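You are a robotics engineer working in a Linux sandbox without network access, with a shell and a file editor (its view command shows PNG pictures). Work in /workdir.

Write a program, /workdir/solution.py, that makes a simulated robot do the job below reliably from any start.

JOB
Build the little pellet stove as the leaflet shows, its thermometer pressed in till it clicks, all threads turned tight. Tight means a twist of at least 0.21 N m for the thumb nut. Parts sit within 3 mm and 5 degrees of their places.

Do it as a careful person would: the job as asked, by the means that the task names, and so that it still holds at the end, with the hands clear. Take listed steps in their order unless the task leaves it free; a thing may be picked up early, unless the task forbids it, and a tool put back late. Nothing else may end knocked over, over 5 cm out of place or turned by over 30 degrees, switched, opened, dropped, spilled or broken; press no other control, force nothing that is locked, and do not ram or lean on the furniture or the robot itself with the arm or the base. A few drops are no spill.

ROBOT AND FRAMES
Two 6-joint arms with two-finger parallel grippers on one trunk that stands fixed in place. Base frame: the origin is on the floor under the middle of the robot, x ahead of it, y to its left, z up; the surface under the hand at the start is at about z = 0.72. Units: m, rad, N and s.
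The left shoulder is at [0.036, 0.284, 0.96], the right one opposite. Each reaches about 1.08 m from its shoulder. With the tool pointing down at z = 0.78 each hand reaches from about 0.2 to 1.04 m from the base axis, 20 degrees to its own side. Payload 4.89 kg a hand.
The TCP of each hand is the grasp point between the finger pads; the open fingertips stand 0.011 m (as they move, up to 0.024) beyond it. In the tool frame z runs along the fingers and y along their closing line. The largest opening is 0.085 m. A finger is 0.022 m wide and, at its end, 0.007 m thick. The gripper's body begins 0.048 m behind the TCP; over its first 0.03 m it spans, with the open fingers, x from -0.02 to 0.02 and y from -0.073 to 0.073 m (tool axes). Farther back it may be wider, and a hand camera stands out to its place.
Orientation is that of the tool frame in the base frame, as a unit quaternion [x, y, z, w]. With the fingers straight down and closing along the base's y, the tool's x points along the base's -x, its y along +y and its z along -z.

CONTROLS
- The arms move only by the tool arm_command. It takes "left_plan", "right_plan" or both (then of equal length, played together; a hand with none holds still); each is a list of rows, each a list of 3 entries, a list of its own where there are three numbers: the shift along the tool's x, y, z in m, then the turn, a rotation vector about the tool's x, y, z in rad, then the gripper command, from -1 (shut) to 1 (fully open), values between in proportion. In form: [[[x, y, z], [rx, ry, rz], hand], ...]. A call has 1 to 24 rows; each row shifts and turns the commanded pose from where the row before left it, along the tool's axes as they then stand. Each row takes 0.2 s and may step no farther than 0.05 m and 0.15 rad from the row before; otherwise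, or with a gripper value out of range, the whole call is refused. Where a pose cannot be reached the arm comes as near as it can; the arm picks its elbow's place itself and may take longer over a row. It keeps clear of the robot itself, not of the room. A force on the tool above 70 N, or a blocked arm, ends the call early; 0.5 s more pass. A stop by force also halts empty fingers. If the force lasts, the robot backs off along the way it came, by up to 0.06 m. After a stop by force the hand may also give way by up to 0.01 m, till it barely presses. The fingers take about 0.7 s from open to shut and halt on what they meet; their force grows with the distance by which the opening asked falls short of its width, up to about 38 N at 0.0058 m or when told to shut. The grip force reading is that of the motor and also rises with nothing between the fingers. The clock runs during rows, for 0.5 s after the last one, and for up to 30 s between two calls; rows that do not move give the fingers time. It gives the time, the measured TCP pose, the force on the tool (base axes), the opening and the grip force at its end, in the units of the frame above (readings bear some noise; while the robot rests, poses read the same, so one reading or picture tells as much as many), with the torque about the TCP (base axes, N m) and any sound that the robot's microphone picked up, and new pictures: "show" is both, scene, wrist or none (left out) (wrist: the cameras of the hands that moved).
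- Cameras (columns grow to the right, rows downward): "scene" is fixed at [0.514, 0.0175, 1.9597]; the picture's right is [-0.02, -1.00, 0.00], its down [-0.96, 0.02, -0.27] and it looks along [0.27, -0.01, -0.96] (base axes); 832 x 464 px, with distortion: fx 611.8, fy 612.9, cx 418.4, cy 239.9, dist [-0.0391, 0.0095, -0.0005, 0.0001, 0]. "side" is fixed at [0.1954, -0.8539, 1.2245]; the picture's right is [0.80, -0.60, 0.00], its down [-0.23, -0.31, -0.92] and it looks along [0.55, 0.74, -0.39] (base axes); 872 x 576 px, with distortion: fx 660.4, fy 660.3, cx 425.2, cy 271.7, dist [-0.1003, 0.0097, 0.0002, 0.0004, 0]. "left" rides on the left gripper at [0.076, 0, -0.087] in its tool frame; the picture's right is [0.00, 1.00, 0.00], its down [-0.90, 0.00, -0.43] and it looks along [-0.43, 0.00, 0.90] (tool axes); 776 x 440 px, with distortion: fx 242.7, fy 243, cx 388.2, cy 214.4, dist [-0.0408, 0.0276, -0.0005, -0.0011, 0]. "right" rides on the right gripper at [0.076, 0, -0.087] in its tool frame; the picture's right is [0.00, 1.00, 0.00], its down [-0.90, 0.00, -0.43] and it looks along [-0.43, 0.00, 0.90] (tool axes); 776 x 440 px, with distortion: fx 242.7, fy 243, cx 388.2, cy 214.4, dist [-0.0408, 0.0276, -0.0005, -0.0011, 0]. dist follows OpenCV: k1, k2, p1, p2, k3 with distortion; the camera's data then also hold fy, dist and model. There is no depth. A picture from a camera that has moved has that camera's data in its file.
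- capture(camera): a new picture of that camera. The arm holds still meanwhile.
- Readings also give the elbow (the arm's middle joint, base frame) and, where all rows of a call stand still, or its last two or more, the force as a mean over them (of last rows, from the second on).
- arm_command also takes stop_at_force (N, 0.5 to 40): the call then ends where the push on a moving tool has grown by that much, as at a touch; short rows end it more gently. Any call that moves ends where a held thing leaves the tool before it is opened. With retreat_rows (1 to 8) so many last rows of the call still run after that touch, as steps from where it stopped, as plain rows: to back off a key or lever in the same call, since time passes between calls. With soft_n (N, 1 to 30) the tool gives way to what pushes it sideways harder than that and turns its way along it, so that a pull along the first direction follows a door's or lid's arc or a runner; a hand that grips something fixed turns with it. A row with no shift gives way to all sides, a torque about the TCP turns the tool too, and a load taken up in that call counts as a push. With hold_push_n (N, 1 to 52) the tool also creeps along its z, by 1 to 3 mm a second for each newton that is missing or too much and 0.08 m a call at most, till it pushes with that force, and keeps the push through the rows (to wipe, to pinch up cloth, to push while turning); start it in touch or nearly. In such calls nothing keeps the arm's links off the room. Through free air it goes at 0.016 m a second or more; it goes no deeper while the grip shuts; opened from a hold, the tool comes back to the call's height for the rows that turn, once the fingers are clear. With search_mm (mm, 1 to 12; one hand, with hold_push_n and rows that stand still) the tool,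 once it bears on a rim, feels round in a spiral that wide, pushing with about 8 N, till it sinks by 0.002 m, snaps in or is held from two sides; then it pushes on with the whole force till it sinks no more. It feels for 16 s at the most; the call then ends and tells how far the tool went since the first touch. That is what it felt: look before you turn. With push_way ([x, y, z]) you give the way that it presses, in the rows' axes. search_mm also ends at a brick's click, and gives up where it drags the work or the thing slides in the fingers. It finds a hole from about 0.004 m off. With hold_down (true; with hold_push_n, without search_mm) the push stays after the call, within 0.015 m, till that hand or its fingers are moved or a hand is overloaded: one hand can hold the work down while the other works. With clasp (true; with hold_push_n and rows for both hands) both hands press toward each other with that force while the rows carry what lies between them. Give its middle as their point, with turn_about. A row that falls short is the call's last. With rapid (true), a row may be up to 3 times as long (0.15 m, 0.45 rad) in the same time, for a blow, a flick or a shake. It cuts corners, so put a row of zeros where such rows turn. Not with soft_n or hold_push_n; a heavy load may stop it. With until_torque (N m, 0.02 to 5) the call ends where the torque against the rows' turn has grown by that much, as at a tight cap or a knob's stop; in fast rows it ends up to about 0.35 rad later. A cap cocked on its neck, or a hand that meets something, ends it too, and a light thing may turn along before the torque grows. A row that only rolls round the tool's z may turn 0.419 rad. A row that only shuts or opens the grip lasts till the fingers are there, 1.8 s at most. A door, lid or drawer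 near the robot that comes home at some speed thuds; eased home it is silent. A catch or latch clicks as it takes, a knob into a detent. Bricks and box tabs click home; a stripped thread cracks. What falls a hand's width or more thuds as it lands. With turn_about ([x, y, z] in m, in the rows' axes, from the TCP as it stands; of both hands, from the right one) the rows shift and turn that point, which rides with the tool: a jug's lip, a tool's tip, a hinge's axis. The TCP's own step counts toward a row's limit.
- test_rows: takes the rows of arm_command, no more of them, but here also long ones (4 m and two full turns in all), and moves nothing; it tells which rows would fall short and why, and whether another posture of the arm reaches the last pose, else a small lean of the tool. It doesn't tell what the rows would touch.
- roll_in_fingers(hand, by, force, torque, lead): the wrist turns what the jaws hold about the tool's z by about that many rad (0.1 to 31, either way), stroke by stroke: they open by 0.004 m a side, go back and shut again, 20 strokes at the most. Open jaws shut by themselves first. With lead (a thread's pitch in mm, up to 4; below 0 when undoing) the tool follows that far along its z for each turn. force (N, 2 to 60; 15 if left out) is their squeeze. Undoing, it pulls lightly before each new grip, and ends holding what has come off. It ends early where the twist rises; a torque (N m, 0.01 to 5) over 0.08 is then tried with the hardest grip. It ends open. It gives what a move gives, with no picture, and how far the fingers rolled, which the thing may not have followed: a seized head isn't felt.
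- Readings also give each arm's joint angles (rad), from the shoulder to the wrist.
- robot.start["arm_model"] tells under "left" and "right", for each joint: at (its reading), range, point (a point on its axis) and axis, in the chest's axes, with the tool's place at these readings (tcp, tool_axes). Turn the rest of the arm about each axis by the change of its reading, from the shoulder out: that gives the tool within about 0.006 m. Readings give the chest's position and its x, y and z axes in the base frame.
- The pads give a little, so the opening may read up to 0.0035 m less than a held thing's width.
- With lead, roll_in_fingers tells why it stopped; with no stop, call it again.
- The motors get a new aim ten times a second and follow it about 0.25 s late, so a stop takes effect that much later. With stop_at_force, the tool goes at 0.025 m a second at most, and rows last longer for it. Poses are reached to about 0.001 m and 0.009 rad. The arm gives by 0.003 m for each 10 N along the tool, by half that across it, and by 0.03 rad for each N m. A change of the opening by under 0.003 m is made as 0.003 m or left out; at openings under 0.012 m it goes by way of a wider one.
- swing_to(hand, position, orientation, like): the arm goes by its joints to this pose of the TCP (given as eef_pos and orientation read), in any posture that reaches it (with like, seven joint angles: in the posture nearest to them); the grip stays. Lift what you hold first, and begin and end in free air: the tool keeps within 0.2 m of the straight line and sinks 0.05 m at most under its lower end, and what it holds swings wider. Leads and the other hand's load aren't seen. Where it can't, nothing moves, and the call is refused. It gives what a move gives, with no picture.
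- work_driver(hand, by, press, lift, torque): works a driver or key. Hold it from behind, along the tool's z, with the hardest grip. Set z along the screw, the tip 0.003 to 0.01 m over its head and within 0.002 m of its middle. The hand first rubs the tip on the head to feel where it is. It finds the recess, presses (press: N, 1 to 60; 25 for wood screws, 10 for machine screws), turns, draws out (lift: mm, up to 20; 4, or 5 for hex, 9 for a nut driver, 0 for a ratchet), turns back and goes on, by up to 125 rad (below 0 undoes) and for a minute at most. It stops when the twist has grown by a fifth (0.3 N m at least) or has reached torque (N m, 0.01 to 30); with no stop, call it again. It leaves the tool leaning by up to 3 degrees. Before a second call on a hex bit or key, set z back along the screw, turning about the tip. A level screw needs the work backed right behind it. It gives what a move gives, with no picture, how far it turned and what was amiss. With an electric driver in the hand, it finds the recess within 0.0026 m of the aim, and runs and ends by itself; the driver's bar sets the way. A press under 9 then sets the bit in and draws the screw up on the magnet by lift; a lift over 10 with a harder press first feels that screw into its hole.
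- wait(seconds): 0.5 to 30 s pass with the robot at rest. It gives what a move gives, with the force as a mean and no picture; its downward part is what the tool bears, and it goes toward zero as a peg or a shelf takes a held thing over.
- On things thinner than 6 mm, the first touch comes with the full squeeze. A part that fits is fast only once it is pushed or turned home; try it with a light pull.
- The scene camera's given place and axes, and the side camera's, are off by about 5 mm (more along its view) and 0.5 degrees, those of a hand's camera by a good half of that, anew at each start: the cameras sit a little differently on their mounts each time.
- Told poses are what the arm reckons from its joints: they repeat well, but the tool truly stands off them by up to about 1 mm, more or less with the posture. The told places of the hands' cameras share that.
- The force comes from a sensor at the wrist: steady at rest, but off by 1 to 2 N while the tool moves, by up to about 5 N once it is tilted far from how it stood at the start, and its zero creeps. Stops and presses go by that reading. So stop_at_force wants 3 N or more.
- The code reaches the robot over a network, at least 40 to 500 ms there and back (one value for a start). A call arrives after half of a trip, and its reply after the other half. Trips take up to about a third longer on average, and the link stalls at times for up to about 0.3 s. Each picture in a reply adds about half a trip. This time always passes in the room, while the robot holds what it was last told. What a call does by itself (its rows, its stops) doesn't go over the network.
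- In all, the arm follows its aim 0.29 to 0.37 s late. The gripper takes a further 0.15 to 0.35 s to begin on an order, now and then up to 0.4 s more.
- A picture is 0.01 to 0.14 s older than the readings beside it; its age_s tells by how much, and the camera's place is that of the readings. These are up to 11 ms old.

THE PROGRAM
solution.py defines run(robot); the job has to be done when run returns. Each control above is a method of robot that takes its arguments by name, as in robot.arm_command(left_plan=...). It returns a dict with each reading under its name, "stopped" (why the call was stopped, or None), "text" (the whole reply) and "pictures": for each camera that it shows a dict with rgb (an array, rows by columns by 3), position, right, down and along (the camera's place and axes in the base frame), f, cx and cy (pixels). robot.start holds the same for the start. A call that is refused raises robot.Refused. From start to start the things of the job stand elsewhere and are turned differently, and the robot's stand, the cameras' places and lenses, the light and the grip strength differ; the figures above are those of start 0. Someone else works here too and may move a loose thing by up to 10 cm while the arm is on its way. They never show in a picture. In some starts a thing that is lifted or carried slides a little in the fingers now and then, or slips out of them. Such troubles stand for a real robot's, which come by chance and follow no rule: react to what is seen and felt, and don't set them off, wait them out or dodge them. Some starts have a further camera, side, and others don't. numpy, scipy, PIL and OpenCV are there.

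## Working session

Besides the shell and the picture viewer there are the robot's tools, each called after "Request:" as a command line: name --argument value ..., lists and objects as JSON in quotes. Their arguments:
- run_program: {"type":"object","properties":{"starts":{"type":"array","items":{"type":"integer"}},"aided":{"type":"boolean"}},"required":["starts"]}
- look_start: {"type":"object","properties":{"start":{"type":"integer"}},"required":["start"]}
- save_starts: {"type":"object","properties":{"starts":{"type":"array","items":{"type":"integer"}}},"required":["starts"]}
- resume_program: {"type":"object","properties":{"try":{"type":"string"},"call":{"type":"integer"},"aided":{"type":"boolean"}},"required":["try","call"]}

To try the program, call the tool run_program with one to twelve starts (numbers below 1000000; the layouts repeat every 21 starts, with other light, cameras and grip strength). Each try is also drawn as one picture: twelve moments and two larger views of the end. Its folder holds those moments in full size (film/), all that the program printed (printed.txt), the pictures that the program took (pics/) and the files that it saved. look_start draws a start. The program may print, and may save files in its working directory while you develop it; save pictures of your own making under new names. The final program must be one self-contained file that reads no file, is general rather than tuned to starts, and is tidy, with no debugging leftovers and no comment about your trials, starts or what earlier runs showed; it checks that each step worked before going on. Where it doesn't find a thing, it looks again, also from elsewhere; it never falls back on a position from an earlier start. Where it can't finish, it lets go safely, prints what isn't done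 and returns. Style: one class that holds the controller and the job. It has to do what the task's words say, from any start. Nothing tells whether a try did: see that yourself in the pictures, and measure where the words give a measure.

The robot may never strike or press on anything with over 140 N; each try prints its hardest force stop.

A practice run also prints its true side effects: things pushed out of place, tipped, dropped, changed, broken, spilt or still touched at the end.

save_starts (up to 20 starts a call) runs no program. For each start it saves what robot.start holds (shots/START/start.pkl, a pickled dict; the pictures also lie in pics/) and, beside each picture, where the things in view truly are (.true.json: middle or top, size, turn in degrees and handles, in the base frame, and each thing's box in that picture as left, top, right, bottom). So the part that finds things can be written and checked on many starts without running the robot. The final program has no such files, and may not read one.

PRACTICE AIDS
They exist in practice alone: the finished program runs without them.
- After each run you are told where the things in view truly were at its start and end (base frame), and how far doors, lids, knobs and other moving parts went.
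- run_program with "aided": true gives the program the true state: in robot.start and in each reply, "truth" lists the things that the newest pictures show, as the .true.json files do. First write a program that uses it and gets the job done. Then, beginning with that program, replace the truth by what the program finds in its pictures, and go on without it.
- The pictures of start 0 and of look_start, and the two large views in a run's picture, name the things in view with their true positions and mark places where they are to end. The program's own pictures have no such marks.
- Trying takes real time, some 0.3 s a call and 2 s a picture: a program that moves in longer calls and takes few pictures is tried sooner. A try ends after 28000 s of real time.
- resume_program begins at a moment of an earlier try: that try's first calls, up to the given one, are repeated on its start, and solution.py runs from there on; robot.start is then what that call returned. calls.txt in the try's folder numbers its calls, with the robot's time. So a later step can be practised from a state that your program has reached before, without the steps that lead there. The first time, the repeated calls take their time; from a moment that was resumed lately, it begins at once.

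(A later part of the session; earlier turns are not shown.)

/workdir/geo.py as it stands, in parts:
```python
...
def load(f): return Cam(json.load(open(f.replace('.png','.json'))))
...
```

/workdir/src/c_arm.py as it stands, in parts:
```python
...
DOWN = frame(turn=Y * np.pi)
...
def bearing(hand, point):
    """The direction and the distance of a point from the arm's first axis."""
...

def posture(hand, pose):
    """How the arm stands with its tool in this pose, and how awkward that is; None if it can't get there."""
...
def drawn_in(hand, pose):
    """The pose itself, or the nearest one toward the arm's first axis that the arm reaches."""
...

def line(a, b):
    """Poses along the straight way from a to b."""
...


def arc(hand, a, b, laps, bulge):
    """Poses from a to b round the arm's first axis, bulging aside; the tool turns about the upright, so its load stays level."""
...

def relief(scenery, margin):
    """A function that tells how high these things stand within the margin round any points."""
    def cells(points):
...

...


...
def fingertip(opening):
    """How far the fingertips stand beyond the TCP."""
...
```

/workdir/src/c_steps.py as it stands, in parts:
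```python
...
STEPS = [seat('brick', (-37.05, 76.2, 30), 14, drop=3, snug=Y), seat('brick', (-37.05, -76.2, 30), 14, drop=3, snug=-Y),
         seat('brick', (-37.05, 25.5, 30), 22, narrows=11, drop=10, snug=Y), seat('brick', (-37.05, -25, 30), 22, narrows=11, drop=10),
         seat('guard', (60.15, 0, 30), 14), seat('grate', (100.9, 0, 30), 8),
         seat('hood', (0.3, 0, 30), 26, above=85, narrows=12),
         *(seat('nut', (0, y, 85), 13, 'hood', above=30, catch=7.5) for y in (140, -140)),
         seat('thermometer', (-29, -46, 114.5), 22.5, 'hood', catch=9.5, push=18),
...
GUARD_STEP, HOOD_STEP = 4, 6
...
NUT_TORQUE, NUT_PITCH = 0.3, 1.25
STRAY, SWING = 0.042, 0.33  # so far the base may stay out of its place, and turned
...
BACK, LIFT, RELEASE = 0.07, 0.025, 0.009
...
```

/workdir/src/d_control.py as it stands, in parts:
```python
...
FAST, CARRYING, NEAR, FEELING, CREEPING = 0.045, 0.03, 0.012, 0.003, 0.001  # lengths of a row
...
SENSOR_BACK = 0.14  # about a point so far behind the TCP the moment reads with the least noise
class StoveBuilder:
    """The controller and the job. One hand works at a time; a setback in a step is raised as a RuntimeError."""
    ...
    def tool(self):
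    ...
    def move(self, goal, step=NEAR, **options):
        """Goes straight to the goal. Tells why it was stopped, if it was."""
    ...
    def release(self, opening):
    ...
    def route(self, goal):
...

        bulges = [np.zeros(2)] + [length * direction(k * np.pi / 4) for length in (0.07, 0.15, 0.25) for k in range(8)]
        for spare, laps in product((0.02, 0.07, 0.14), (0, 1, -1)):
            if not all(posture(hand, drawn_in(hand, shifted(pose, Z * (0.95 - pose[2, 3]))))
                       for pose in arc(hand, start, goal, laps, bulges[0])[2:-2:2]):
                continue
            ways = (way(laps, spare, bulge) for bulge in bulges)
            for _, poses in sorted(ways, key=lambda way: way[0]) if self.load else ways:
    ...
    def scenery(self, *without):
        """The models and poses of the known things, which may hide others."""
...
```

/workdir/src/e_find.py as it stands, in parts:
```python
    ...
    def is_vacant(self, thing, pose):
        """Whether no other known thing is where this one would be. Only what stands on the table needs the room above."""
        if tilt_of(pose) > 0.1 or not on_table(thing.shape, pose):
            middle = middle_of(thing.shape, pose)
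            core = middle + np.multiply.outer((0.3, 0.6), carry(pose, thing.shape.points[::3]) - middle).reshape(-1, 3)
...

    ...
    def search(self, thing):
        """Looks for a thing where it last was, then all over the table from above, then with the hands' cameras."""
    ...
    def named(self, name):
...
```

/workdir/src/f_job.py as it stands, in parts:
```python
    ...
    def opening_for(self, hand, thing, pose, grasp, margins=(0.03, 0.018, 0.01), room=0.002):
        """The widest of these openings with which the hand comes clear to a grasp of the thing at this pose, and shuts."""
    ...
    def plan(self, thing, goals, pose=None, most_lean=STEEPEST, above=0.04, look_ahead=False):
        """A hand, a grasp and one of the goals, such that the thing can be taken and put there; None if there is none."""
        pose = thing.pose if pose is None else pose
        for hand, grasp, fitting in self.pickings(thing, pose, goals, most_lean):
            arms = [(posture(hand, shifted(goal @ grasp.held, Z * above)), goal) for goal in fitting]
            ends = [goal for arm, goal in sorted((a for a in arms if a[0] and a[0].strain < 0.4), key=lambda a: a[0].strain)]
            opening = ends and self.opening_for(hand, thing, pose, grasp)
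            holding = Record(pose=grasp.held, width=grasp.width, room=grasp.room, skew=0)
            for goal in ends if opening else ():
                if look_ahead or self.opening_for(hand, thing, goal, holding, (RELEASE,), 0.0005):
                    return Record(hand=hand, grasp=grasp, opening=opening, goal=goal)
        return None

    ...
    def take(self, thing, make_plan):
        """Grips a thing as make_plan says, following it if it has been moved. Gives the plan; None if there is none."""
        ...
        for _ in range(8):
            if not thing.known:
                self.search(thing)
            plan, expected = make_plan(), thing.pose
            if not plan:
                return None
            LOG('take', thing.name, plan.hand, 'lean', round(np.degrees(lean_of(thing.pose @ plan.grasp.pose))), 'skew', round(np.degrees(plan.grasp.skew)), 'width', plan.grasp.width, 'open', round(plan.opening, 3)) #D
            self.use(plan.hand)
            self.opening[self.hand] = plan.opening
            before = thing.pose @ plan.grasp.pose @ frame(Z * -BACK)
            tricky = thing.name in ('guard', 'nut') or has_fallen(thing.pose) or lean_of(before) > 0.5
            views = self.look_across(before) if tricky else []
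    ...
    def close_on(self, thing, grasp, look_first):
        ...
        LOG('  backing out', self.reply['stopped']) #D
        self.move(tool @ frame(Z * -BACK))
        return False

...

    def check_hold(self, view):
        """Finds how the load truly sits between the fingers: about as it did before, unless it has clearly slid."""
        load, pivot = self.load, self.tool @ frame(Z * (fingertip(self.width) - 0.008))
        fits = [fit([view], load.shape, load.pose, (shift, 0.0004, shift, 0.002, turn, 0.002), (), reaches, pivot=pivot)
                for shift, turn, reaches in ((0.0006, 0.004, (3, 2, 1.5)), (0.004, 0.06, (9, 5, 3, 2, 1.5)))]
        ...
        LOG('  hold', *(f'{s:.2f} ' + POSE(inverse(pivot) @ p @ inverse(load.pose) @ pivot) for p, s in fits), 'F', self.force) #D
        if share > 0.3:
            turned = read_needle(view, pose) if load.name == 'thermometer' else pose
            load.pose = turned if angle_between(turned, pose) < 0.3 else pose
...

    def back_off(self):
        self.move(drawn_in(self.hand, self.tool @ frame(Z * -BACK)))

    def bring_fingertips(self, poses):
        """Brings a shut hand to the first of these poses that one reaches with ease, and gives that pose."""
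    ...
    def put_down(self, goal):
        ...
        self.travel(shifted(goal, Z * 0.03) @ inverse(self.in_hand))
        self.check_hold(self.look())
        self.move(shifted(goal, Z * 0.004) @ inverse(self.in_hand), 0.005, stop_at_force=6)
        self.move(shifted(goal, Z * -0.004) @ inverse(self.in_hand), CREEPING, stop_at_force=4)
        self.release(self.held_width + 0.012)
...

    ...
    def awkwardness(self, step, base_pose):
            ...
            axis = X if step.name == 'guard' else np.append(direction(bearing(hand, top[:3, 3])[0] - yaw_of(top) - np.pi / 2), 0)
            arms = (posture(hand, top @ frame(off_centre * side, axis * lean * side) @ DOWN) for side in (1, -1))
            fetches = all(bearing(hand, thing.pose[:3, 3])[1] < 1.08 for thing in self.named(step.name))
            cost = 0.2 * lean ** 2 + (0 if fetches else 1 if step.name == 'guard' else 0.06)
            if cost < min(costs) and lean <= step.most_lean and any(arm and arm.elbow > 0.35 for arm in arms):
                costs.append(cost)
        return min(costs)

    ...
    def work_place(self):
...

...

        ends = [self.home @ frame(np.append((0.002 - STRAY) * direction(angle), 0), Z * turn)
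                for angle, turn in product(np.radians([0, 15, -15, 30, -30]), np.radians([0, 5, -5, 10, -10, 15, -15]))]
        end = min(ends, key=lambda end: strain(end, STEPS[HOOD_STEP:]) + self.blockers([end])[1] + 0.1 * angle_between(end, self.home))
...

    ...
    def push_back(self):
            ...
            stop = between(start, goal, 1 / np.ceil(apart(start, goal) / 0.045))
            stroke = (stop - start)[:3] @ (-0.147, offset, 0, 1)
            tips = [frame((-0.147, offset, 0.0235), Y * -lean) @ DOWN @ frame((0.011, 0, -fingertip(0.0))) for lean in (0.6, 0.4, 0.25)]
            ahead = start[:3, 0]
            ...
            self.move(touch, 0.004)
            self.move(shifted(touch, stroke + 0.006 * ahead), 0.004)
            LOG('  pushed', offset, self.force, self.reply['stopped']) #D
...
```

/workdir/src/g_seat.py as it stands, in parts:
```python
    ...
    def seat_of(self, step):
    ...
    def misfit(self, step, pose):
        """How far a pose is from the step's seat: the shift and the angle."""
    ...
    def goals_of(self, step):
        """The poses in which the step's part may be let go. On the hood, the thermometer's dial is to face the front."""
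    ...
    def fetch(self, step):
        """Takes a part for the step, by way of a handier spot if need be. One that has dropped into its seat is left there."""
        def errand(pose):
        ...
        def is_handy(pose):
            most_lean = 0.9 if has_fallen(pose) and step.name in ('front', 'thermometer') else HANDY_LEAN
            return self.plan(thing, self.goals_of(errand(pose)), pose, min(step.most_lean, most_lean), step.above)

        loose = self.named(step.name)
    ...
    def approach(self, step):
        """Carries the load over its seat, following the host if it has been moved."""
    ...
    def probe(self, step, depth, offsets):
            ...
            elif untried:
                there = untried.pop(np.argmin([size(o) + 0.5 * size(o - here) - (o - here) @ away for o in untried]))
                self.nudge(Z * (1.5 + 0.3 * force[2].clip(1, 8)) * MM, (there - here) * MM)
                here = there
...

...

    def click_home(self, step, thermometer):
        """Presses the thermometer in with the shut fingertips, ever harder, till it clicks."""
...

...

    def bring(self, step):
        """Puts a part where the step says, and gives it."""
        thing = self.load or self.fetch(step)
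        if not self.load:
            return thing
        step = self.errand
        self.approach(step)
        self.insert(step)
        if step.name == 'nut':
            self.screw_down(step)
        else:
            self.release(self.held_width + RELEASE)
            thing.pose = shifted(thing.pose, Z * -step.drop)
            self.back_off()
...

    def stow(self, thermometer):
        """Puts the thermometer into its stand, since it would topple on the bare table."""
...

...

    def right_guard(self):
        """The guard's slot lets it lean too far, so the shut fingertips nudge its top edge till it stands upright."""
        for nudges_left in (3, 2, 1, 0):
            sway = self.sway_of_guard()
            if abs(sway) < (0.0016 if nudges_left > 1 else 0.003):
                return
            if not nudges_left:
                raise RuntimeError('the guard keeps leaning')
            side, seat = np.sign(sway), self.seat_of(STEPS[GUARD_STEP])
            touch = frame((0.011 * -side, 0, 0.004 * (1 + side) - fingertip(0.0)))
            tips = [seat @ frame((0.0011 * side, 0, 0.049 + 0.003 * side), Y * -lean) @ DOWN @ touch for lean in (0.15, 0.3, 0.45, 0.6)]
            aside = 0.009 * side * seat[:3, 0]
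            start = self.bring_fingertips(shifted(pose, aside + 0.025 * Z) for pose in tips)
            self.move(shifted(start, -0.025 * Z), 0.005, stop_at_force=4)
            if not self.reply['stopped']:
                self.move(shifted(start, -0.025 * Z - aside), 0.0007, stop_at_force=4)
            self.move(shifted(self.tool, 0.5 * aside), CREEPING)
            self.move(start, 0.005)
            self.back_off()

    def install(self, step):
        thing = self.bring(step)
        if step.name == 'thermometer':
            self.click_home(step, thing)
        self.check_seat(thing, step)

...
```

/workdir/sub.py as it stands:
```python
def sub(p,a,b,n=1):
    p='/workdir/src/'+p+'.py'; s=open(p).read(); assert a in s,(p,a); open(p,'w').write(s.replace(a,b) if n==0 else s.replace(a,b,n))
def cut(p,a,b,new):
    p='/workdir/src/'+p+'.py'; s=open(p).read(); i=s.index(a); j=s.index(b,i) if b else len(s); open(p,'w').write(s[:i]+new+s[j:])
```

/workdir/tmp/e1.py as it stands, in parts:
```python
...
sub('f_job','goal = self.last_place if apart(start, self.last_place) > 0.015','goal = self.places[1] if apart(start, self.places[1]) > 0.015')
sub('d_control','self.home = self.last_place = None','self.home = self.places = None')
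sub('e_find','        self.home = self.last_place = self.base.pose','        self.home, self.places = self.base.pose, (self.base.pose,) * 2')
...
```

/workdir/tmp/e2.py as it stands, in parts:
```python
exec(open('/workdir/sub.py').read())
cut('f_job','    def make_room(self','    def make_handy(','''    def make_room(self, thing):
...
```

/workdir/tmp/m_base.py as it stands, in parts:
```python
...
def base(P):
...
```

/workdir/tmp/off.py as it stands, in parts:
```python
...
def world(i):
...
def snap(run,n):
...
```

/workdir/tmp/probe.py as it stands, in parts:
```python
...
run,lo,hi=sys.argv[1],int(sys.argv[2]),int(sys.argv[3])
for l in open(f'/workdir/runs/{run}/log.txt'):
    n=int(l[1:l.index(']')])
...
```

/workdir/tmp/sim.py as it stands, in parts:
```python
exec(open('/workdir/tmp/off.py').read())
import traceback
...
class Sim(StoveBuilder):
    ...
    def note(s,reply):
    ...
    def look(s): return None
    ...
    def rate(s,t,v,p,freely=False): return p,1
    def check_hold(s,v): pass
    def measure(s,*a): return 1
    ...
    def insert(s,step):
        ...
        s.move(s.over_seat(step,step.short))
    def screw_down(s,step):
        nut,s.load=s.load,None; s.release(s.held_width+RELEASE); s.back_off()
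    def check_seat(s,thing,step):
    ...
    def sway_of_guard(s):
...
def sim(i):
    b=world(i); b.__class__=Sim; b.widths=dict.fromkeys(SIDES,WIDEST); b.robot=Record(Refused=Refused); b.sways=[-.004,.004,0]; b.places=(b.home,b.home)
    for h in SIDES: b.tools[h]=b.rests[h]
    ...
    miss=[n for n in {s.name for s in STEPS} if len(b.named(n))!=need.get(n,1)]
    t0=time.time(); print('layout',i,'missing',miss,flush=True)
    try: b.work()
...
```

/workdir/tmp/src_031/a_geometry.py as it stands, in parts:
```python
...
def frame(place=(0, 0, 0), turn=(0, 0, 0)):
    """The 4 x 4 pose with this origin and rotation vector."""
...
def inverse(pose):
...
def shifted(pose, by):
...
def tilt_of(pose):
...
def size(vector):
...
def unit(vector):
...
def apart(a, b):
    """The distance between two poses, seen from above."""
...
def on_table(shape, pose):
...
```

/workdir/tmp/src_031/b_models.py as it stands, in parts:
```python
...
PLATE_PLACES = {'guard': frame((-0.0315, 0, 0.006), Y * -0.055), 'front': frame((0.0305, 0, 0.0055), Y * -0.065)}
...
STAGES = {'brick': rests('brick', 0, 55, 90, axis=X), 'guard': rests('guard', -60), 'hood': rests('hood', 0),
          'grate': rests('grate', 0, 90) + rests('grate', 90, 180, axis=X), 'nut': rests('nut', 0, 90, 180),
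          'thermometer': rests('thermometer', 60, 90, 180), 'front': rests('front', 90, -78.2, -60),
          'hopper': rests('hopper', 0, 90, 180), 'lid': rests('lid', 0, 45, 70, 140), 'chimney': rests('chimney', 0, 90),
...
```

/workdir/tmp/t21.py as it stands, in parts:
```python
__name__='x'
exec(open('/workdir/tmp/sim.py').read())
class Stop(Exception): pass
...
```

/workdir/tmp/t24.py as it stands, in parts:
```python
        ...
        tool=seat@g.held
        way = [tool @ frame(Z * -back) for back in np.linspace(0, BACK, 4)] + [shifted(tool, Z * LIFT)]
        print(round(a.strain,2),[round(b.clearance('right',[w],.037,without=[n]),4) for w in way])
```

```bash
cd /workdir; cat > tmp/e3.py <<'E'
exec(open('/workdir/sub.py').read())
# windings
sub('c_arm','''def relief(scenery, margin):''','''def windings(hand, a, b):
    """The numbers of further full turns with which the wrist gets from a to b without meeting its stops."""
    return (laps for laps in (0, 1, -1) if all(posture(hand, drawn_in(hand, shifted(pose, Z * (0.95 - pose[2, 3]))))
                                               for pose in arc(hand, a, b, laps, np.zeros(2))[2:-2]))


def relief(scenery, margin):''')
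sub('d_control','''        for spare, laps in product((0.02, 0.07, 0.14), (0, 1, -1)):
            if not all(posture(hand, drawn_in(hand, shifted(pose, Z * (0.95 - pose[2, 3]))))
                       for pose in arc(hand, start, goal, laps, bulges[0])[2:-2:2]):
                continue
''','''        for spare, laps in product((0.02, 0.07, 0.14), windings(hand, start, goal)):
''')
sub('f_job','''        way = [tool @ frame(Z * -back) for back in np.linspace(0, BACK, 4)] + [shifted(tool, Z * LIFT)]
''','''        way = [tool, tool @ frame(Z * -0.02), tool @ frame(Z * -0.04), backed_off(hand, tool), shifted(tool, Z * LIFT)]
''')
sub('c_arm','''def line(a, b):''','''def backed_off(hand, pose):
    return drawn_in(hand, pose @ frame(Z * -BACK))


def line(a, b):''')
sub('f_job','''        self.move(drawn_in(self.hand, self.tool @ frame(Z * -BACK)))''','''        self.move(backed_off(self.hand, self.tool))''')
sub('f_job','''            before = thing.pose @ plan.grasp.pose @ frame(Z * -BACK)
''','''            before = backed_off(self.hand, thing.pose @ plan.grasp.pose)
''')
sub('f_job','''        self.move(tool @ frame(Z * -BACK))
        return False''','''        self.move(backed_off(self.hand, tool))
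        return False''')
sub('f_job','''            ends = [goal for arm, goal in sorted((a for a in arms if a[0] and a[0].strain < 0.4), key=lambda a: a[0].strain)]
''','''            ends = [goal for arm, goal in sorted((a for a in arms if a[0] and a[0].strain < most_strain), key=lambda a: a[0].strain)]
''')
sub('f_job','''        pose = thing.pose if pose is None else pose
        for hand, grasp, fitting in''','''        pose, most_strain = thing.pose if pose is None else pose, 0.4 if most_lean else 0.55
        for hand, grasp, fitting in''')
sub('f_job','''                if look_ahead or self.opening_for(hand, thing, goal, holding, (RELEASE,), 0.0005):
                    return''','''                if ((look_ahead or self.opening_for(hand, thing, goal, holding, (RELEASE,), 0.0005))
                        and any(True for _ in windings(hand, pose @ grasp.held, goal @ grasp.held))):
                    return''')
sub('g_seat','''            return self.plan(thing, self.goals_of(errand(pose)), pose, min(step.most_lean, most_lean), step.above)
''','''            return all(self.plan(thing, self.goals_of(errand(pose)), shifted(pose, X * spare), min(step.most_lean, most_lean), step.above)
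                       for spare in (0, 0.008))
''')
# work place
sub('f_job','''            arms = (posture(hand, top @ frame(off_centre * side, axis * lean * side) @ DOWN) for side in (1, -1))
            fetches = all(bearing(hand, thing.pose[:3, 3])[1] < 1.08 for thing in self.named(step.name))
            cost = 0.2 * lean ** 2 + (0 if fetches else 1 if step.name == 'guard' else 0.06)
            if cost < min(costs) and lean <= step.most_lean and any(arm and arm.elbow > 0.35 for arm in arms):
                costs.append(cost)
''','''            arms = (posture(hand, top @ frame(off_centre * side, axis * lean * side) @ DOWN) for side in (1, -1))
            fetches = all(bearing(hand, thing.pose[:3, 3])[1] < 1.08 for thing in self.named(step.name))
            cost = 0.2 * lean ** 2 + (0 if fetches else 1 if step.name == 'guard' else 0.06)
            if cost < min(costs) and lean <= step.most_lean:
                costs += [cost + 4 * (step.name == 'nut') * max(0, 0.5 - arm.elbow) ** 2 for arm in arms if arm and arm.elbow > 0.3]
''')
sub('f_job','''product(np.radians([0, 15, -15, 30, -30]), np.radians([0, 5, -5, 10, -10, 15, -15]))]''','''product(np.radians(np.arange(-30, 31, 10)), np.radians(np.arange(-18, 19, 3)))]''')
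sub('f_job','''            stroke = (stop - start)[:3] @ (-0.147, offset, 0, 1)
''','''            stroke = start[:3, :3] @ (((inverse(start) @ stop - np.eye(4))[:3] @ (-0.147, offset, 0, 1)) * (1, 1.3, 0) + 0.008 * X)
''')
sub('f_job','shifted(touch, stroke + 0.006 * ahead)','shifted(touch, stroke)')
# in hand
sub('f_job','''(shift, 0.0004, shift, 0.002, turn, 0.002), (), reaches, pivot=pivot)''','''(shift, 0.0004, shift, 0.002, turn, 0.002), others, reaches, pivot=pivot)''')
sub('f_job','''        load, pivot = self.load, self.tool @ frame(Z * (fingertip(self.width) - 0.008))
''','''        load, others, pivot = self.load, self.scenery(self.load), self.tool @ frame(Z * (fingertip(self.width) - 0.008))
''')
# probe
sub('g_seat','''                there = untried.pop(np.argmin([size(o) + 0.5 * size(o - here) - (o - here) @ away for o in untried]))
''','''                rim = unit(np.cross(Z, moment) - force * (1, 1, 0) * (self.tool[2, 3] + SENSOR_BACK - self.load.pose[2, 3]))
                there = untried.pop(np.argmin([size(o) + 0.5 * size(o - here) + 0.8 * (o - here) @ rim for o in untried]))
''')
# nut
cut('g_seat','    def screw_down(','    def click_home(','''    def screw_down(self, step, nut):
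        """Turns the nut down its stud till it is tight."""
        if not self.load and not self.take(nut, lambda: self.plan(nut, [nut.pose], most_lean=0.0, above=0.0)):
            raise RuntimeError('the nut is out of reach on its stud')
        self.load = None
        for _ in range(5):
            self.note(self.robot.roll_in_fingers(hand=self.hand, by=31, force=15, torque=NUT_TORQUE, lead=NUT_PITCH))
            nut.pose = self.tool @ self.in_hand
            LOG('  rolled', self.reply['fingers rolled'], self.misfit(step, nut.pose)[0] * 1e3) #D
            tight = 'rose to the torque' in self.reply['text']
            if tight or self.misfit(step, nut.pose)[0][2] < -0.004:
                break
        self.release(self.held_width + RELEASE)
        self.back_off()
        nut.pose, nut.known = self.seat_of(step), tight
        if not tight:
            raise RuntimeError('the nut does not come tight on the hood')

''')
cut('g_seat','    def bring(self','    def stow(','''    def bring(self, step):
        """Puts a part where the step says, and gives it. A nut stays in the fingers."""
        thing = self.load or self.fetch(step)
        if self.load:
            self.approach(self.errand)
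            self.insert(self.errand)
        if self.load and step.name != 'nut':
            self.release(self.held_width + RELEASE)
            thing.pose = shifted(thing.pose, Z * -self.errand.drop)
            self.back_off()
        return thing

''')
sub('g_seat','''        if step.name == 'thermometer':
            self.click_home(step, thing)
''','''        if step.name == 'nut':
            self.screw_down(step, thing)
        elif step.name == 'thermometer':
            self.click_home(step, thing)
''')
sub('g_seat','''            if not thing.known:
                self.search(thing)
                shift, angle = self.misfit(step, thing.pose)
                if step.name != 'nut' and size(shift[:2]) < 0.003 and shift[2] < step.short - step.drop + 0.003 and angle < 0.07:
                    return thing
''','''            if lost := not thing.known:
                self.search(thing)
            shift, angle = self.misfit(step, thing.pose)
            if (lost or step.name == 'nut') and size(shift[:2]) < 0.003 and shift[2] < step.short - step.drop + 0.003 and angle < 0.07:
                return thing
''')
sub('e_find','''        if tilt_of(pose) > 0.1 or not on_table(thing.shape, pose):
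            middle''','''        if thing.name == 'nut' and self.done and size(self.misfit(STEPS[len(self.done)], pose)[0][:2]) < 0.003:
            return True
        if tilt_of(pose) > 0.1 or not on_table(thing.shape, pose):
            middle''')
# guard
cut('g_seat','    def right_guard(','    def install(','''    def right_guard(self):
        """The guard's slot lets it lean too far, so the shut fingertips nudge its top edge till it stands upright."""
        aim, last_side = 0.0, 0
        for nudges_left in range(5, -1, -1):
            sway = self.sway_of_guard()
            if abs(sway) < (0.0016 if nudges_left > 3 else 0.0026):
                return
            if not nudges_left:
                raise RuntimeError('the guard keeps leaning')
            side, seat = np.sign(sway), self.seat_of(STEPS[GUARD_STEP])
            aim -= 0.0012 * side * (side == last_side)
            touch = frame((0.011 * -side, 0, 0.004 * (1 + side) - fingertip(0.0)))
            tips = [seat @ frame((aim + 0.0004 * side, 0, 0.049 + 0.003 * side), Y * -lean) @ DOWN @ touch for lean in (0.15, 0.3, 0.45, 0.6)]
            aside, last_side = 0.011 * side * seat[:3, 0], side
            start = self.bring_fingertips(shifted(pose, aside + 0.025 * Z) for pose in tips)
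            if not self.move(shifted(start, -0.025 * Z), 0.005, stop_at_force=4):
                self.move(shifted(start, -0.025 * Z - aside), 0.0007, stop_at_force=4)
            self.move(shifted(self.tool, 0.5 * aside), CREEPING)
            self.move(start, 0.005)
            self.back_off()

''')
E
python3 tmp/e3.py; sed -i 's/def screw_down(s,step):/def screw_down(s,step,nut):/; s/nut,s.load=s.load,None; s.release/s.release/' tmp/sim.py
cat > tmp/t26.py <<'E'
exec(open('/workdir/tmp/off.py').read())
def LOG(*a): print('     ',*a)
import re
for run in sys.argv[1:]:
  for l in open(f'/workdir/runs/{run}/log.txt'):
    if '  hold ' in l:
        n=int(l[1:l.index(']')])
        try: b,v=snap(run,n)
        except Exception: continue
        if b.load and b.load.name in ('grate','guard','front','lid','cowl','hopper'):
            b.force=0; out=[]; LOG=lambda *a:out.append(' '.join(a[1:3]))
            b.check_hold(v); print(b.load.name,n,re.findall(r' (0\.\d\d) \(',l),out[0])
E
./py tmp/t26.py 032_start45 032_start34 | cut -c1-170
```

```text
guard 189 ['0.24', '0.33'] 0.24 (-0.0 -0.0 -0.0 | 0.00 -0.00 -0.01) 0.33 (-0.7 0.5 0.5 | -0.01 0.85 -0.03)
guard 191 ['0.74', '0.77'] 0.74 (0.0 0.5 0.0 | -0.00 -0.00 0.03) 0.76 (0.1 0.5 -0.1 | -0.00 -0.19 0.03)
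guard 231 ['0.71', '0.68'] 0.72 (0.0 -0.0 -0.0 | -0.00 -0.00 0.01) 0.67 (0.4 -0.0 -0.5 | 0.00 0.01 0.01)
guard 234 ['0.81', '0.82'] 0.82 (0.1 0.2 0.0 | 0.00 -0.00 0.04) 0.83 (0.6 0.2 -0.4 | 0.00 -0.47 0.04)
guard 266 ['0.79', '0.81'] 0.83 (0.0 -0.0 0.0 | -0.00 -0.01 0.04) 0.83 (0.1 0.0 -0.3 | -0.00 -0.53 0.04)
grate 281 ['0.12', '0.42'] 0.13 (0.1 -0.1 0.3 | 0.02 -0.00 -0.01) 0.47 (2.9 -0.1 0.3 | 0.00 1.05 -0.01)
grate 283 ['0.41', '0.39'] 0.46 (-0.0 -0.1 0.0 | 0.01 0.00 -0.01) 0.45 (0.0 -0.1 -0.0 | 0.00 0.12 -0.01)
grate 301 ['0.19', '0.36'] 0.22 (-0.2 -0.0 -0.1 | -0.01 -0.01 0.01) 0.29 (2.2 0.1 -4.4 | -0.01 5.46 -0.01)
grate 304 ['0.16', '0.42'] 0.20 (-0.0 0.0 -0.1 | -0.00 0.01 -0.00) 0.52 (0.7 -0.1 2.1 | 0.00 -6.15 0.00)
grate 319 ['0.15', '0.43'] 0.26 (0.1 -0.1 -0.0 | -0.01 0.01 -0.00) 0.39 (-2.1 0.0 -4.1 | 0.00 5.55 -0.01)
grate 322 ['0.21', '0.44'] 0.22 (0.1 -0.0 0.2 | 0.01 0.00 -0.00) 0.24 (-1.0 -0.0 2.8 | 0.00 0.96 0.00)
grate 342 ['0.10', '0.38'] 0.24 (0.2 -0.1 0.1 | 0.01 0.00 -0.01) 0.47 (0.2 -0.0 -0.5 | 0.00 -3.21 -0.01)
grate 346 ['0.26', '0.35'] 0.28 (-0.1 0.0 -0.1 | -0.00 0.02 0.00) 0.37 (4.7 0.0 -2.0 | -0.00 -3.93 -0.00)
grate 360 ['0.32', '0.39'] 0.36 (0.2 -0.1 0.3 | 0.03 -0.00 -0.02) 0.44 (0.3 -0.1 0.9 | 0.01 0.65 -0.01)
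grate 362 ['0.42', '0.42'] 0.48 (0.1 -0.1 0.1 | 0.01 -0.00 -0.01) 0.47 (-0.2 -0.1 0.6 | 0.01 -0.09 -0.01)
grate 468 ['0.41', '0.42'] 0.47 (-0.5 -0.1 -0.3 | -0.02 0.03 0.02) 0.51 (-0.4 -0.1 -1.0 | 0.00 -0.23 -0.00)
grate 471 ['0.48', '0.49'] 0.54 (-0.1 -0.1 -0.1 | 0.00 0.02 -0.00) 0.57 (-0.0 -0.1 -0.2 | 0.01 0.30 -0.01)
grate 511 ['0.16', '0.33'] 0.27 (-0.1 0.0 -0.2 | -0.02 -0.01 0.01) 0.33 (0.8 0.0 -1.8 | -0.00 0.98 0.00)
grate 514 ['0.21', '0.46'] 0.25 (-0.1 0.0 -0.1 | -0.00 0.00 0.01) 0.55 (1.7 -0.1 2.4 | 0.01 -5.53 -0.01)
grate 529 ['0.21', '0.25'] 0.44 (-0.4 0.0 -0.4 | -0.02 -0.06 0.02) 0.48 (-0.2 -0.0 -0.9 | -0.00 -0.17 0.00)
guard 219 ['0.74', '0.72'] 0.73 (-0.0 -0.5 0.0 | 0.00 0.01 -0.00) 0.73 (-0.1 -0.5 1.6 | -0.00 0.07 -0.01)
guard 221 ['0.82', '0.84'] 0.83 (-0.1 -0.0 0.0 | -0.01 -0.00 -0.00) 0.82 (-0.4 0.0 0.5 | -0.01 -0.12 0.00)
guard 250 ['0.87', '0.87'] 0.92 (-0.1 -0.3 -0.0 | -0.02 0.00 -0.02) 0.92 (0.2 -0.3 0.3 | -0.01 -0.47 -0.02)
grate 264 ['0.77', '0.78'] 0.77 (-0.7 -0.1 -0.3 | 0.01 -0.04 -0.02) 0.77 (-0.7 -0.1 -0.2 | 0.00 -0.22 -0.01)
grate 279 ['0.53', '0.58'] 0.50 (-0.2 -0.0 -0.0 | 0.01 0.04 0.01) 0.62 (-1.2 0.0 0.9 | 0.01 0.26 -0.00)
grate 281 ['0.44', '0.50'] 0.56 (0.0 0.0 0.2 | 0.02 0.04 -0.00) 0.66 (-0.6 0.1 0.9 | 0.01 0.39 -0.00)
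grate 295 ['0.10', '0.26'] 0.43 (-0.4 0.0 -0.6 | -0.04 -0.03 0.02) 0.52 (0.4 0.0 -1.9 | -0.00 0.58 -0.00)
front 472 ['0.79', '0.81'] 0.78 (-0.7 -0.0 -0.5 | 0.01 -0.11 0.00) 0.81 (-0.5 -0.0 -0.7 | 0.02 -0.31 -0.01)
front 474 ['0.80', '0.81'] 0.80 (-0.2 -0.0 -0.3 | 0.00 -0.01 -0.02) 0.81 (-0.1 -0.0 -0.5 | 0.01 -0.04 -0.02)
front 496 ['0.75', '0.75'] 0.82 (0.1 0.0 0.1 | 0.00 -0.05 -0.00) 0.82 (0.3 0.0 0.1 | 0.00 -0.19 -0.01)
hopper 511 ['0.66', '0.72'] 0.68 (0.2 -0.2 0.2 | 0.00 0.03 -0.00) 0.72 (0.7 -0.3 -0.2 | -0.00 0.62 -0.00)
hopper 513 ['0.72', '0.73'] 0.73 (-0.0 -0.1 0.1 | -0.00 0.00 0.00) 0.73 (-0.3 -0.1 0.4 | -0.01 0.02 0.00)
hopper 516 ['0.67', '0.77'] 0.69 (-0.1 -0.1 -0.1 | 0.00 0.01 -0.00) 0.76 (-1.7 -0.3 1.3 | -0.01 -0.31 0.00)
lid 530 ['0.45', '0.45'] 0.44 (-0.1 -0.2 -0.1 | 0.00 -0.00 -0.00) 0.45 (-0.1 -0.2 -0.4 | 0.00 -0.33 -0.00)
lid 532 ['0.34', '0.37'] 0.34 (-0.2 -0.2 -0.1 | 0.00 -0.00 -0.00) 0.37 (-0.5 -0.1 0.2 | 0.00 -0.51 -0.00)
lid 537 ['0.51', '0.49'] 0.54 (-0.0 0.2 -0.0 | -0.00 -0.01 -0.00) 0.53 (-0.2 -0.1 0.1 | 0.00 -1.48 -0.00)
cowl 573 ['0.38', '0.52'] 0.36 (-0.5 -0.1 -0.3 | 0.00 0.01 -0.00) 0.52 (-0.6 -0.1 -0.8 | -0.00 0.87 0.00)
cowl 575 ['0.56', '0.59'] 0.56 (0.1 -0.0 0.1 | -0.00 -0.00 0.00) 0.59 (-0.3 -0.1 0.8 | -0.00 -0.15 0.00)
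cowl 579 ['0.44', '0.58'] 0.50 (-0.3 -0.2 -0.2 | -0.00 0.01 0.00) 0.61 (-1.0 -0.3 1.2 | 0.00 0.77 0.00)
```

```bash
cd /workdir; cat > tmp/e4.py <<'E'
exec(open('/workdir/sub.py').read())
sub('f_job','def check_hold(self, view):','def check_hold(self, view, enough=0.3):')
sub('f_job','''        if share > 0.3:
            turned''','''        if share > enough:
            turned''')
sub('g_seat','''            self.check_hold(self.look())
            shift, angle = self.misfit(step, self.load.pose)
            LOG('  before''','''            self.check_hold(self.look(), enough=0.5)
            shift, angle = self.misfit(step, self.load.pose)
            LOG('  before''')
s=open('/workdir/tmp/sim.py').read()
s=s.replace('def check_hold(s,v): pass','''def check_hold(s,v,enough=0): pass
    def draw_near(s):
        StoveBuilder.draw_near(s)
        if apart(s.base.pose,s.home)>.005: s.base.pose=s.base.pose@frame((s.rng.uniform(.002,.006),s.rng.uniform(0,.003),0),Z*s.rng.uniform(0,.02))
    def push_back(s):
        far=apart(s.base.pose,s.home)>STRAY+.003; StoveBuilder.push_back(s)
        if far: s.base.pose=s.base.pose@frame((s.rng.uniform(0,.006),s.rng.uniform(-.004,.002),0),Z*s.rng.uniform(-.03,.04))''')
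s=s.replace("    need={","""    b.rng=np.random.default_rng(i); i%=21
    for t in b.things:
        if t.name in STAGES and t.name not in PLATE_PLACES: t.pose=t.pose@frame((*b.rng.normal(size=2)*.001,0))
    need={""").replace("b=world(i); b.__class__","b=world(i%21); b.__class__")
s=s.replace("print('layout',i,'missing',miss,flush=True)","print('layout',i,flush=True)")
open('/workdir/tmp/sim.py','w').write(s)
E
python3 tmp/e4.py; cat > simall.sh <<'E'
#!/bin/bash
cd /workdir; a=(); b=(); k=0; for i in "$@"; do ((k++%2)) && a+=($i) || b+=($i); done
OMP_NUM_THREADS=1 ./py tmp/sim.py "${a[@]}" > tmp/sim_a.txt 2>&1 & OMP_NUM_THREADS=1 ./py tmp/sim.py "${b[@]}" > tmp/sim_b.txt 2>&1; wait
cat tmp/sim_a.txt tmp/sim_b.txt | sed -e 's/ 720.0 | -\?0.00 -\?0.00 / /; s/ 0.0 | -\?0.00 -\?0.00 / /g; s/tilt 0 //' | grep -v "trying again" | cut -c1-140
E
chmod +x simall.sh; timeout 570 ./simall.sh 1 8 15 3 19 6 14 0 2 4 5 7 9 10 11 13 12 16 17 18 20
```

```text
layout 8
     work place 0.48 (-124.4 -3.5 -16.73) (-39.4 -6.9 -15.00) -0.06 ['lid']
     park lid (633.5 310.0 -159.00) lean 0
Traceback (most recent call last):
  File "<string>", line 1617, in draw_rack
  File "<string>", line 1413, in take
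  File "<string>", line 1608, in make_plan
AttributeError: 'bool' object has no attribute 'grasp'
   rows 519 base (-120.7 -3.4 -16.02) 9s
layout 3
     work place 0.18 (-41.0 0.0 0.00) (-41.0 0.0 0.00) 0 []
     park hood (743.5 -290.0 168.00) lean 52
     park nut (543.5 350.0 168.00) lean 23
The stove is built.
   rows 2126 base (-37.1 2.3 0.03) 41s
layout 6
     work place 0.2 (-31.0 0.0 0.00) (-31.0 0.0 0.00) 0 []
     park brick (843.5 -210.0 28.00) lean 30
     park hood (1023.5 350.0 -40.00) lean 38
     park nut (623.5 290.0 93.00) lean 38
The stove is built.
   rows 2187 base (-28.4 1.3 0.67) 34s
layout 0
     work place 0.24 (-41.0 0.0 0.00) (-41.0 0.0 0.00) 0 ['nut']
     park nut (623.5 -30.0 -179.00) lean 0
     park nut (583.5 310.0 -66.00) lean 8
The stove is built.
   rows 2065 base (-35.0 2.9 0.79) 23s
layout 4
     work place 0.32 (-41.0 0.0 0.00) (-41.0 0.0 0.00) 0 ['thermometer']
     park nut (603.5 310.0 -141.00) lean 0
The stove is built.
   rows 2040 base (-37.0 2.9 0.40) 16s
layout 7
     work place 0.05 (-10.0 -2.3 -1.00) (-10.0 -2.3 -1.00) -0.06 []
The stove is built.
   rows 1879 base (-6.1 0.4 -0.28) 11s
layout 10
     work place 0.24 (-21.0 0.0 0.00) (-21.0 0.0 0.00) 0 []
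     park nut (603.5 310.0 -139.00) lean 15
The stove is built.
   rows 1960 base (-17.9 1.8 0.38) 26s
layout 13
     work place 0.25 (-36.6 5.1 -8.74) (-36.6 5.1 -8.74) -0.06 ['brick']
     park brick (643.5 -80.0 159.00) lean 0
     park grate (863.5 -440.0 90.00) lean 0
     park hood (1003.5 400.0 -52.00) lean 23
     park nut (923.5 500.0 165.00) lean 30
The stove is built.
   rows 2193 base (-30.7 4.5 -8.48) 28s
layout 16
     work place 0.25 (-28.3 -6.3 -2.74) (-28.3 -6.3 -2.74) -0.06 []
     park nut (563.5 340.0 160.00) lean 8
The stove is built.
   rows 2021 base (-23.5 -4.8 -2.65) 27s
layout 18
     work place 0.17 (0.0 0.0 0.00) (0.0 0.0 0.00) 0 []
     park nut (533.5 360.0 -87.00) lean 23
The stove is built.
   rows 1856 base (0.0 0.0 0.00) 30s
layout 1
     work place 0.54 (-124.4 -3.5 -16.73) (-39.4 -6.9 -15.00) -0.06 ['lid', 'nut']
     park lid (613.5 250.0 69.00) lean 0
     park nut (633.5 -10.0 -61.00) lean 0
     park hood (733.5 -170.0 53.00) lean 38
     park nut (693.5 230.0 -133.00) lean 23
The stove is built.
   rows 2391 base (-34.0 -9.3 -16.25) 51s
layout 15
     work place 0.48 (-124.4 -3.5 -16.73) (-39.4 -6.9 -15.00) -0.06 ['nut']
     park nut (613.5 190.0 23.00) lean 0
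Traceback (most recent call last):
  File "<string>", line 1617, in draw_rack
  File "<string>", line 1413, in take
  File "<string>", line 1608, in make_plan
AttributeError: 'bool' object has no attribute 'grasp'
   rows 539 base (-120.9 -2.0 -16.43) 9s
layout 19
     work place 0.29 (-37.5 -8.2 -3.57) (-37.5 -8.2 -3.57) -0.06 ['brick', 'lid']
     park brick (603.5 50.0 -96.00) lean 0
     park lid (623.5 250.0 101.00) lean 0
Traceback (most recent call last):
  File "<string>", line 1617, in draw_rack
  File "<string>", line 1413, in take
  File "<string>", line 1608, in make_plan
AttributeError: 'bool' object has no attribute 'grasp'
   rows 590 base (-33.5 -5.6 -3.15) 9s
layout 14
     work place 0.25 (-36.6 5.1 -8.74) (-36.6 5.1 -8.74) -0.06 ['brick']
     park brick (623.5 -80.0 112.00) lean 0
     park chimney (843.5 500.0 160.00) lean 0
     park nut (703.5 500.0 -101.00) lean 30
     park chimney (823.5 540.0 -125.00) lean 8
     park hopper (1023.5 600.0 11.00) lean 45
The stove is built.
   rows 2276 base (-33.6 7.2 -8.55) 47s
layout 2
     work place 0.09 (-36.3 -18.8 0.77) (-36.3 -18.8 0.77) -0.06 ['brick']
     park brick (573.5 20.0 91.00) lean 0
The stove is built.
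   rows 1931 base (-32.5 -16.6 0.90) 13s
layout 5
     work place 0.09 (-28.3 -6.3 -2.74) (-28.3 -6.3 -2.74) -0.06 []
     park nut (953.5 550.0 -120.00) lean 23
The stove is built.
   rows 1926 base (-25.3 -3.7 -1.74) 21s
layout 9
     work place 0.1 (-36.3 18.8 -0.77) (-36.3 18.8 -0.77) 0.06 ['nut']
     park nut (573.5 110.0 -28.00) lean 0
     park nut (693.5 410.0 -154.00) lean 30
The stove is built.
   rows 2044 base (-31.5 20.4 0.29) 30s
layout 11
     work place 0.25 (-36.6 5.1 -8.74) (-36.6 5.1 -8.74) -0.06 ['brick']
     park brick (623.5 80.0 81.00) lean 0
     park nut (863.5 500.0 62.00) lean 37
The stove is built.
   rows 2026 base (-33.3 7.0 -7.74) 35s
layout 12
     work place 0.0 (0.0 0.0 -0.00) (0.0 0.0 -0.00) 0 []
     park nut (966.5 -338.0 -141.00) lean 23
The stove is built.
   rows 1822 base (0.0 0.0 -0.00) 12s
layout 17
     work place 0.0 (0.0 0.0 0.00) (0.0 0.0 0.00) 0 []
     park nut (733.5 500.0 -35.00) lean 15
The stove is built.
   rows 1924 base (0.0 0.0 0.00) 27s
layout 20
     work place 0.29 (-37.5 -8.2 -3.57) (-37.5 -8.2 -3.57) -0.06 ['brick', 'nut']
     park brick (603.5 130.0 -98.00) lean 0
     park nut (543.5 250.0 -131.00) lean 0
     park nut (763.5 570.0 35.00) lean 30
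The stove is built.
   rows 2133 base (-33.6 -7.6 -2.52) 40s
```

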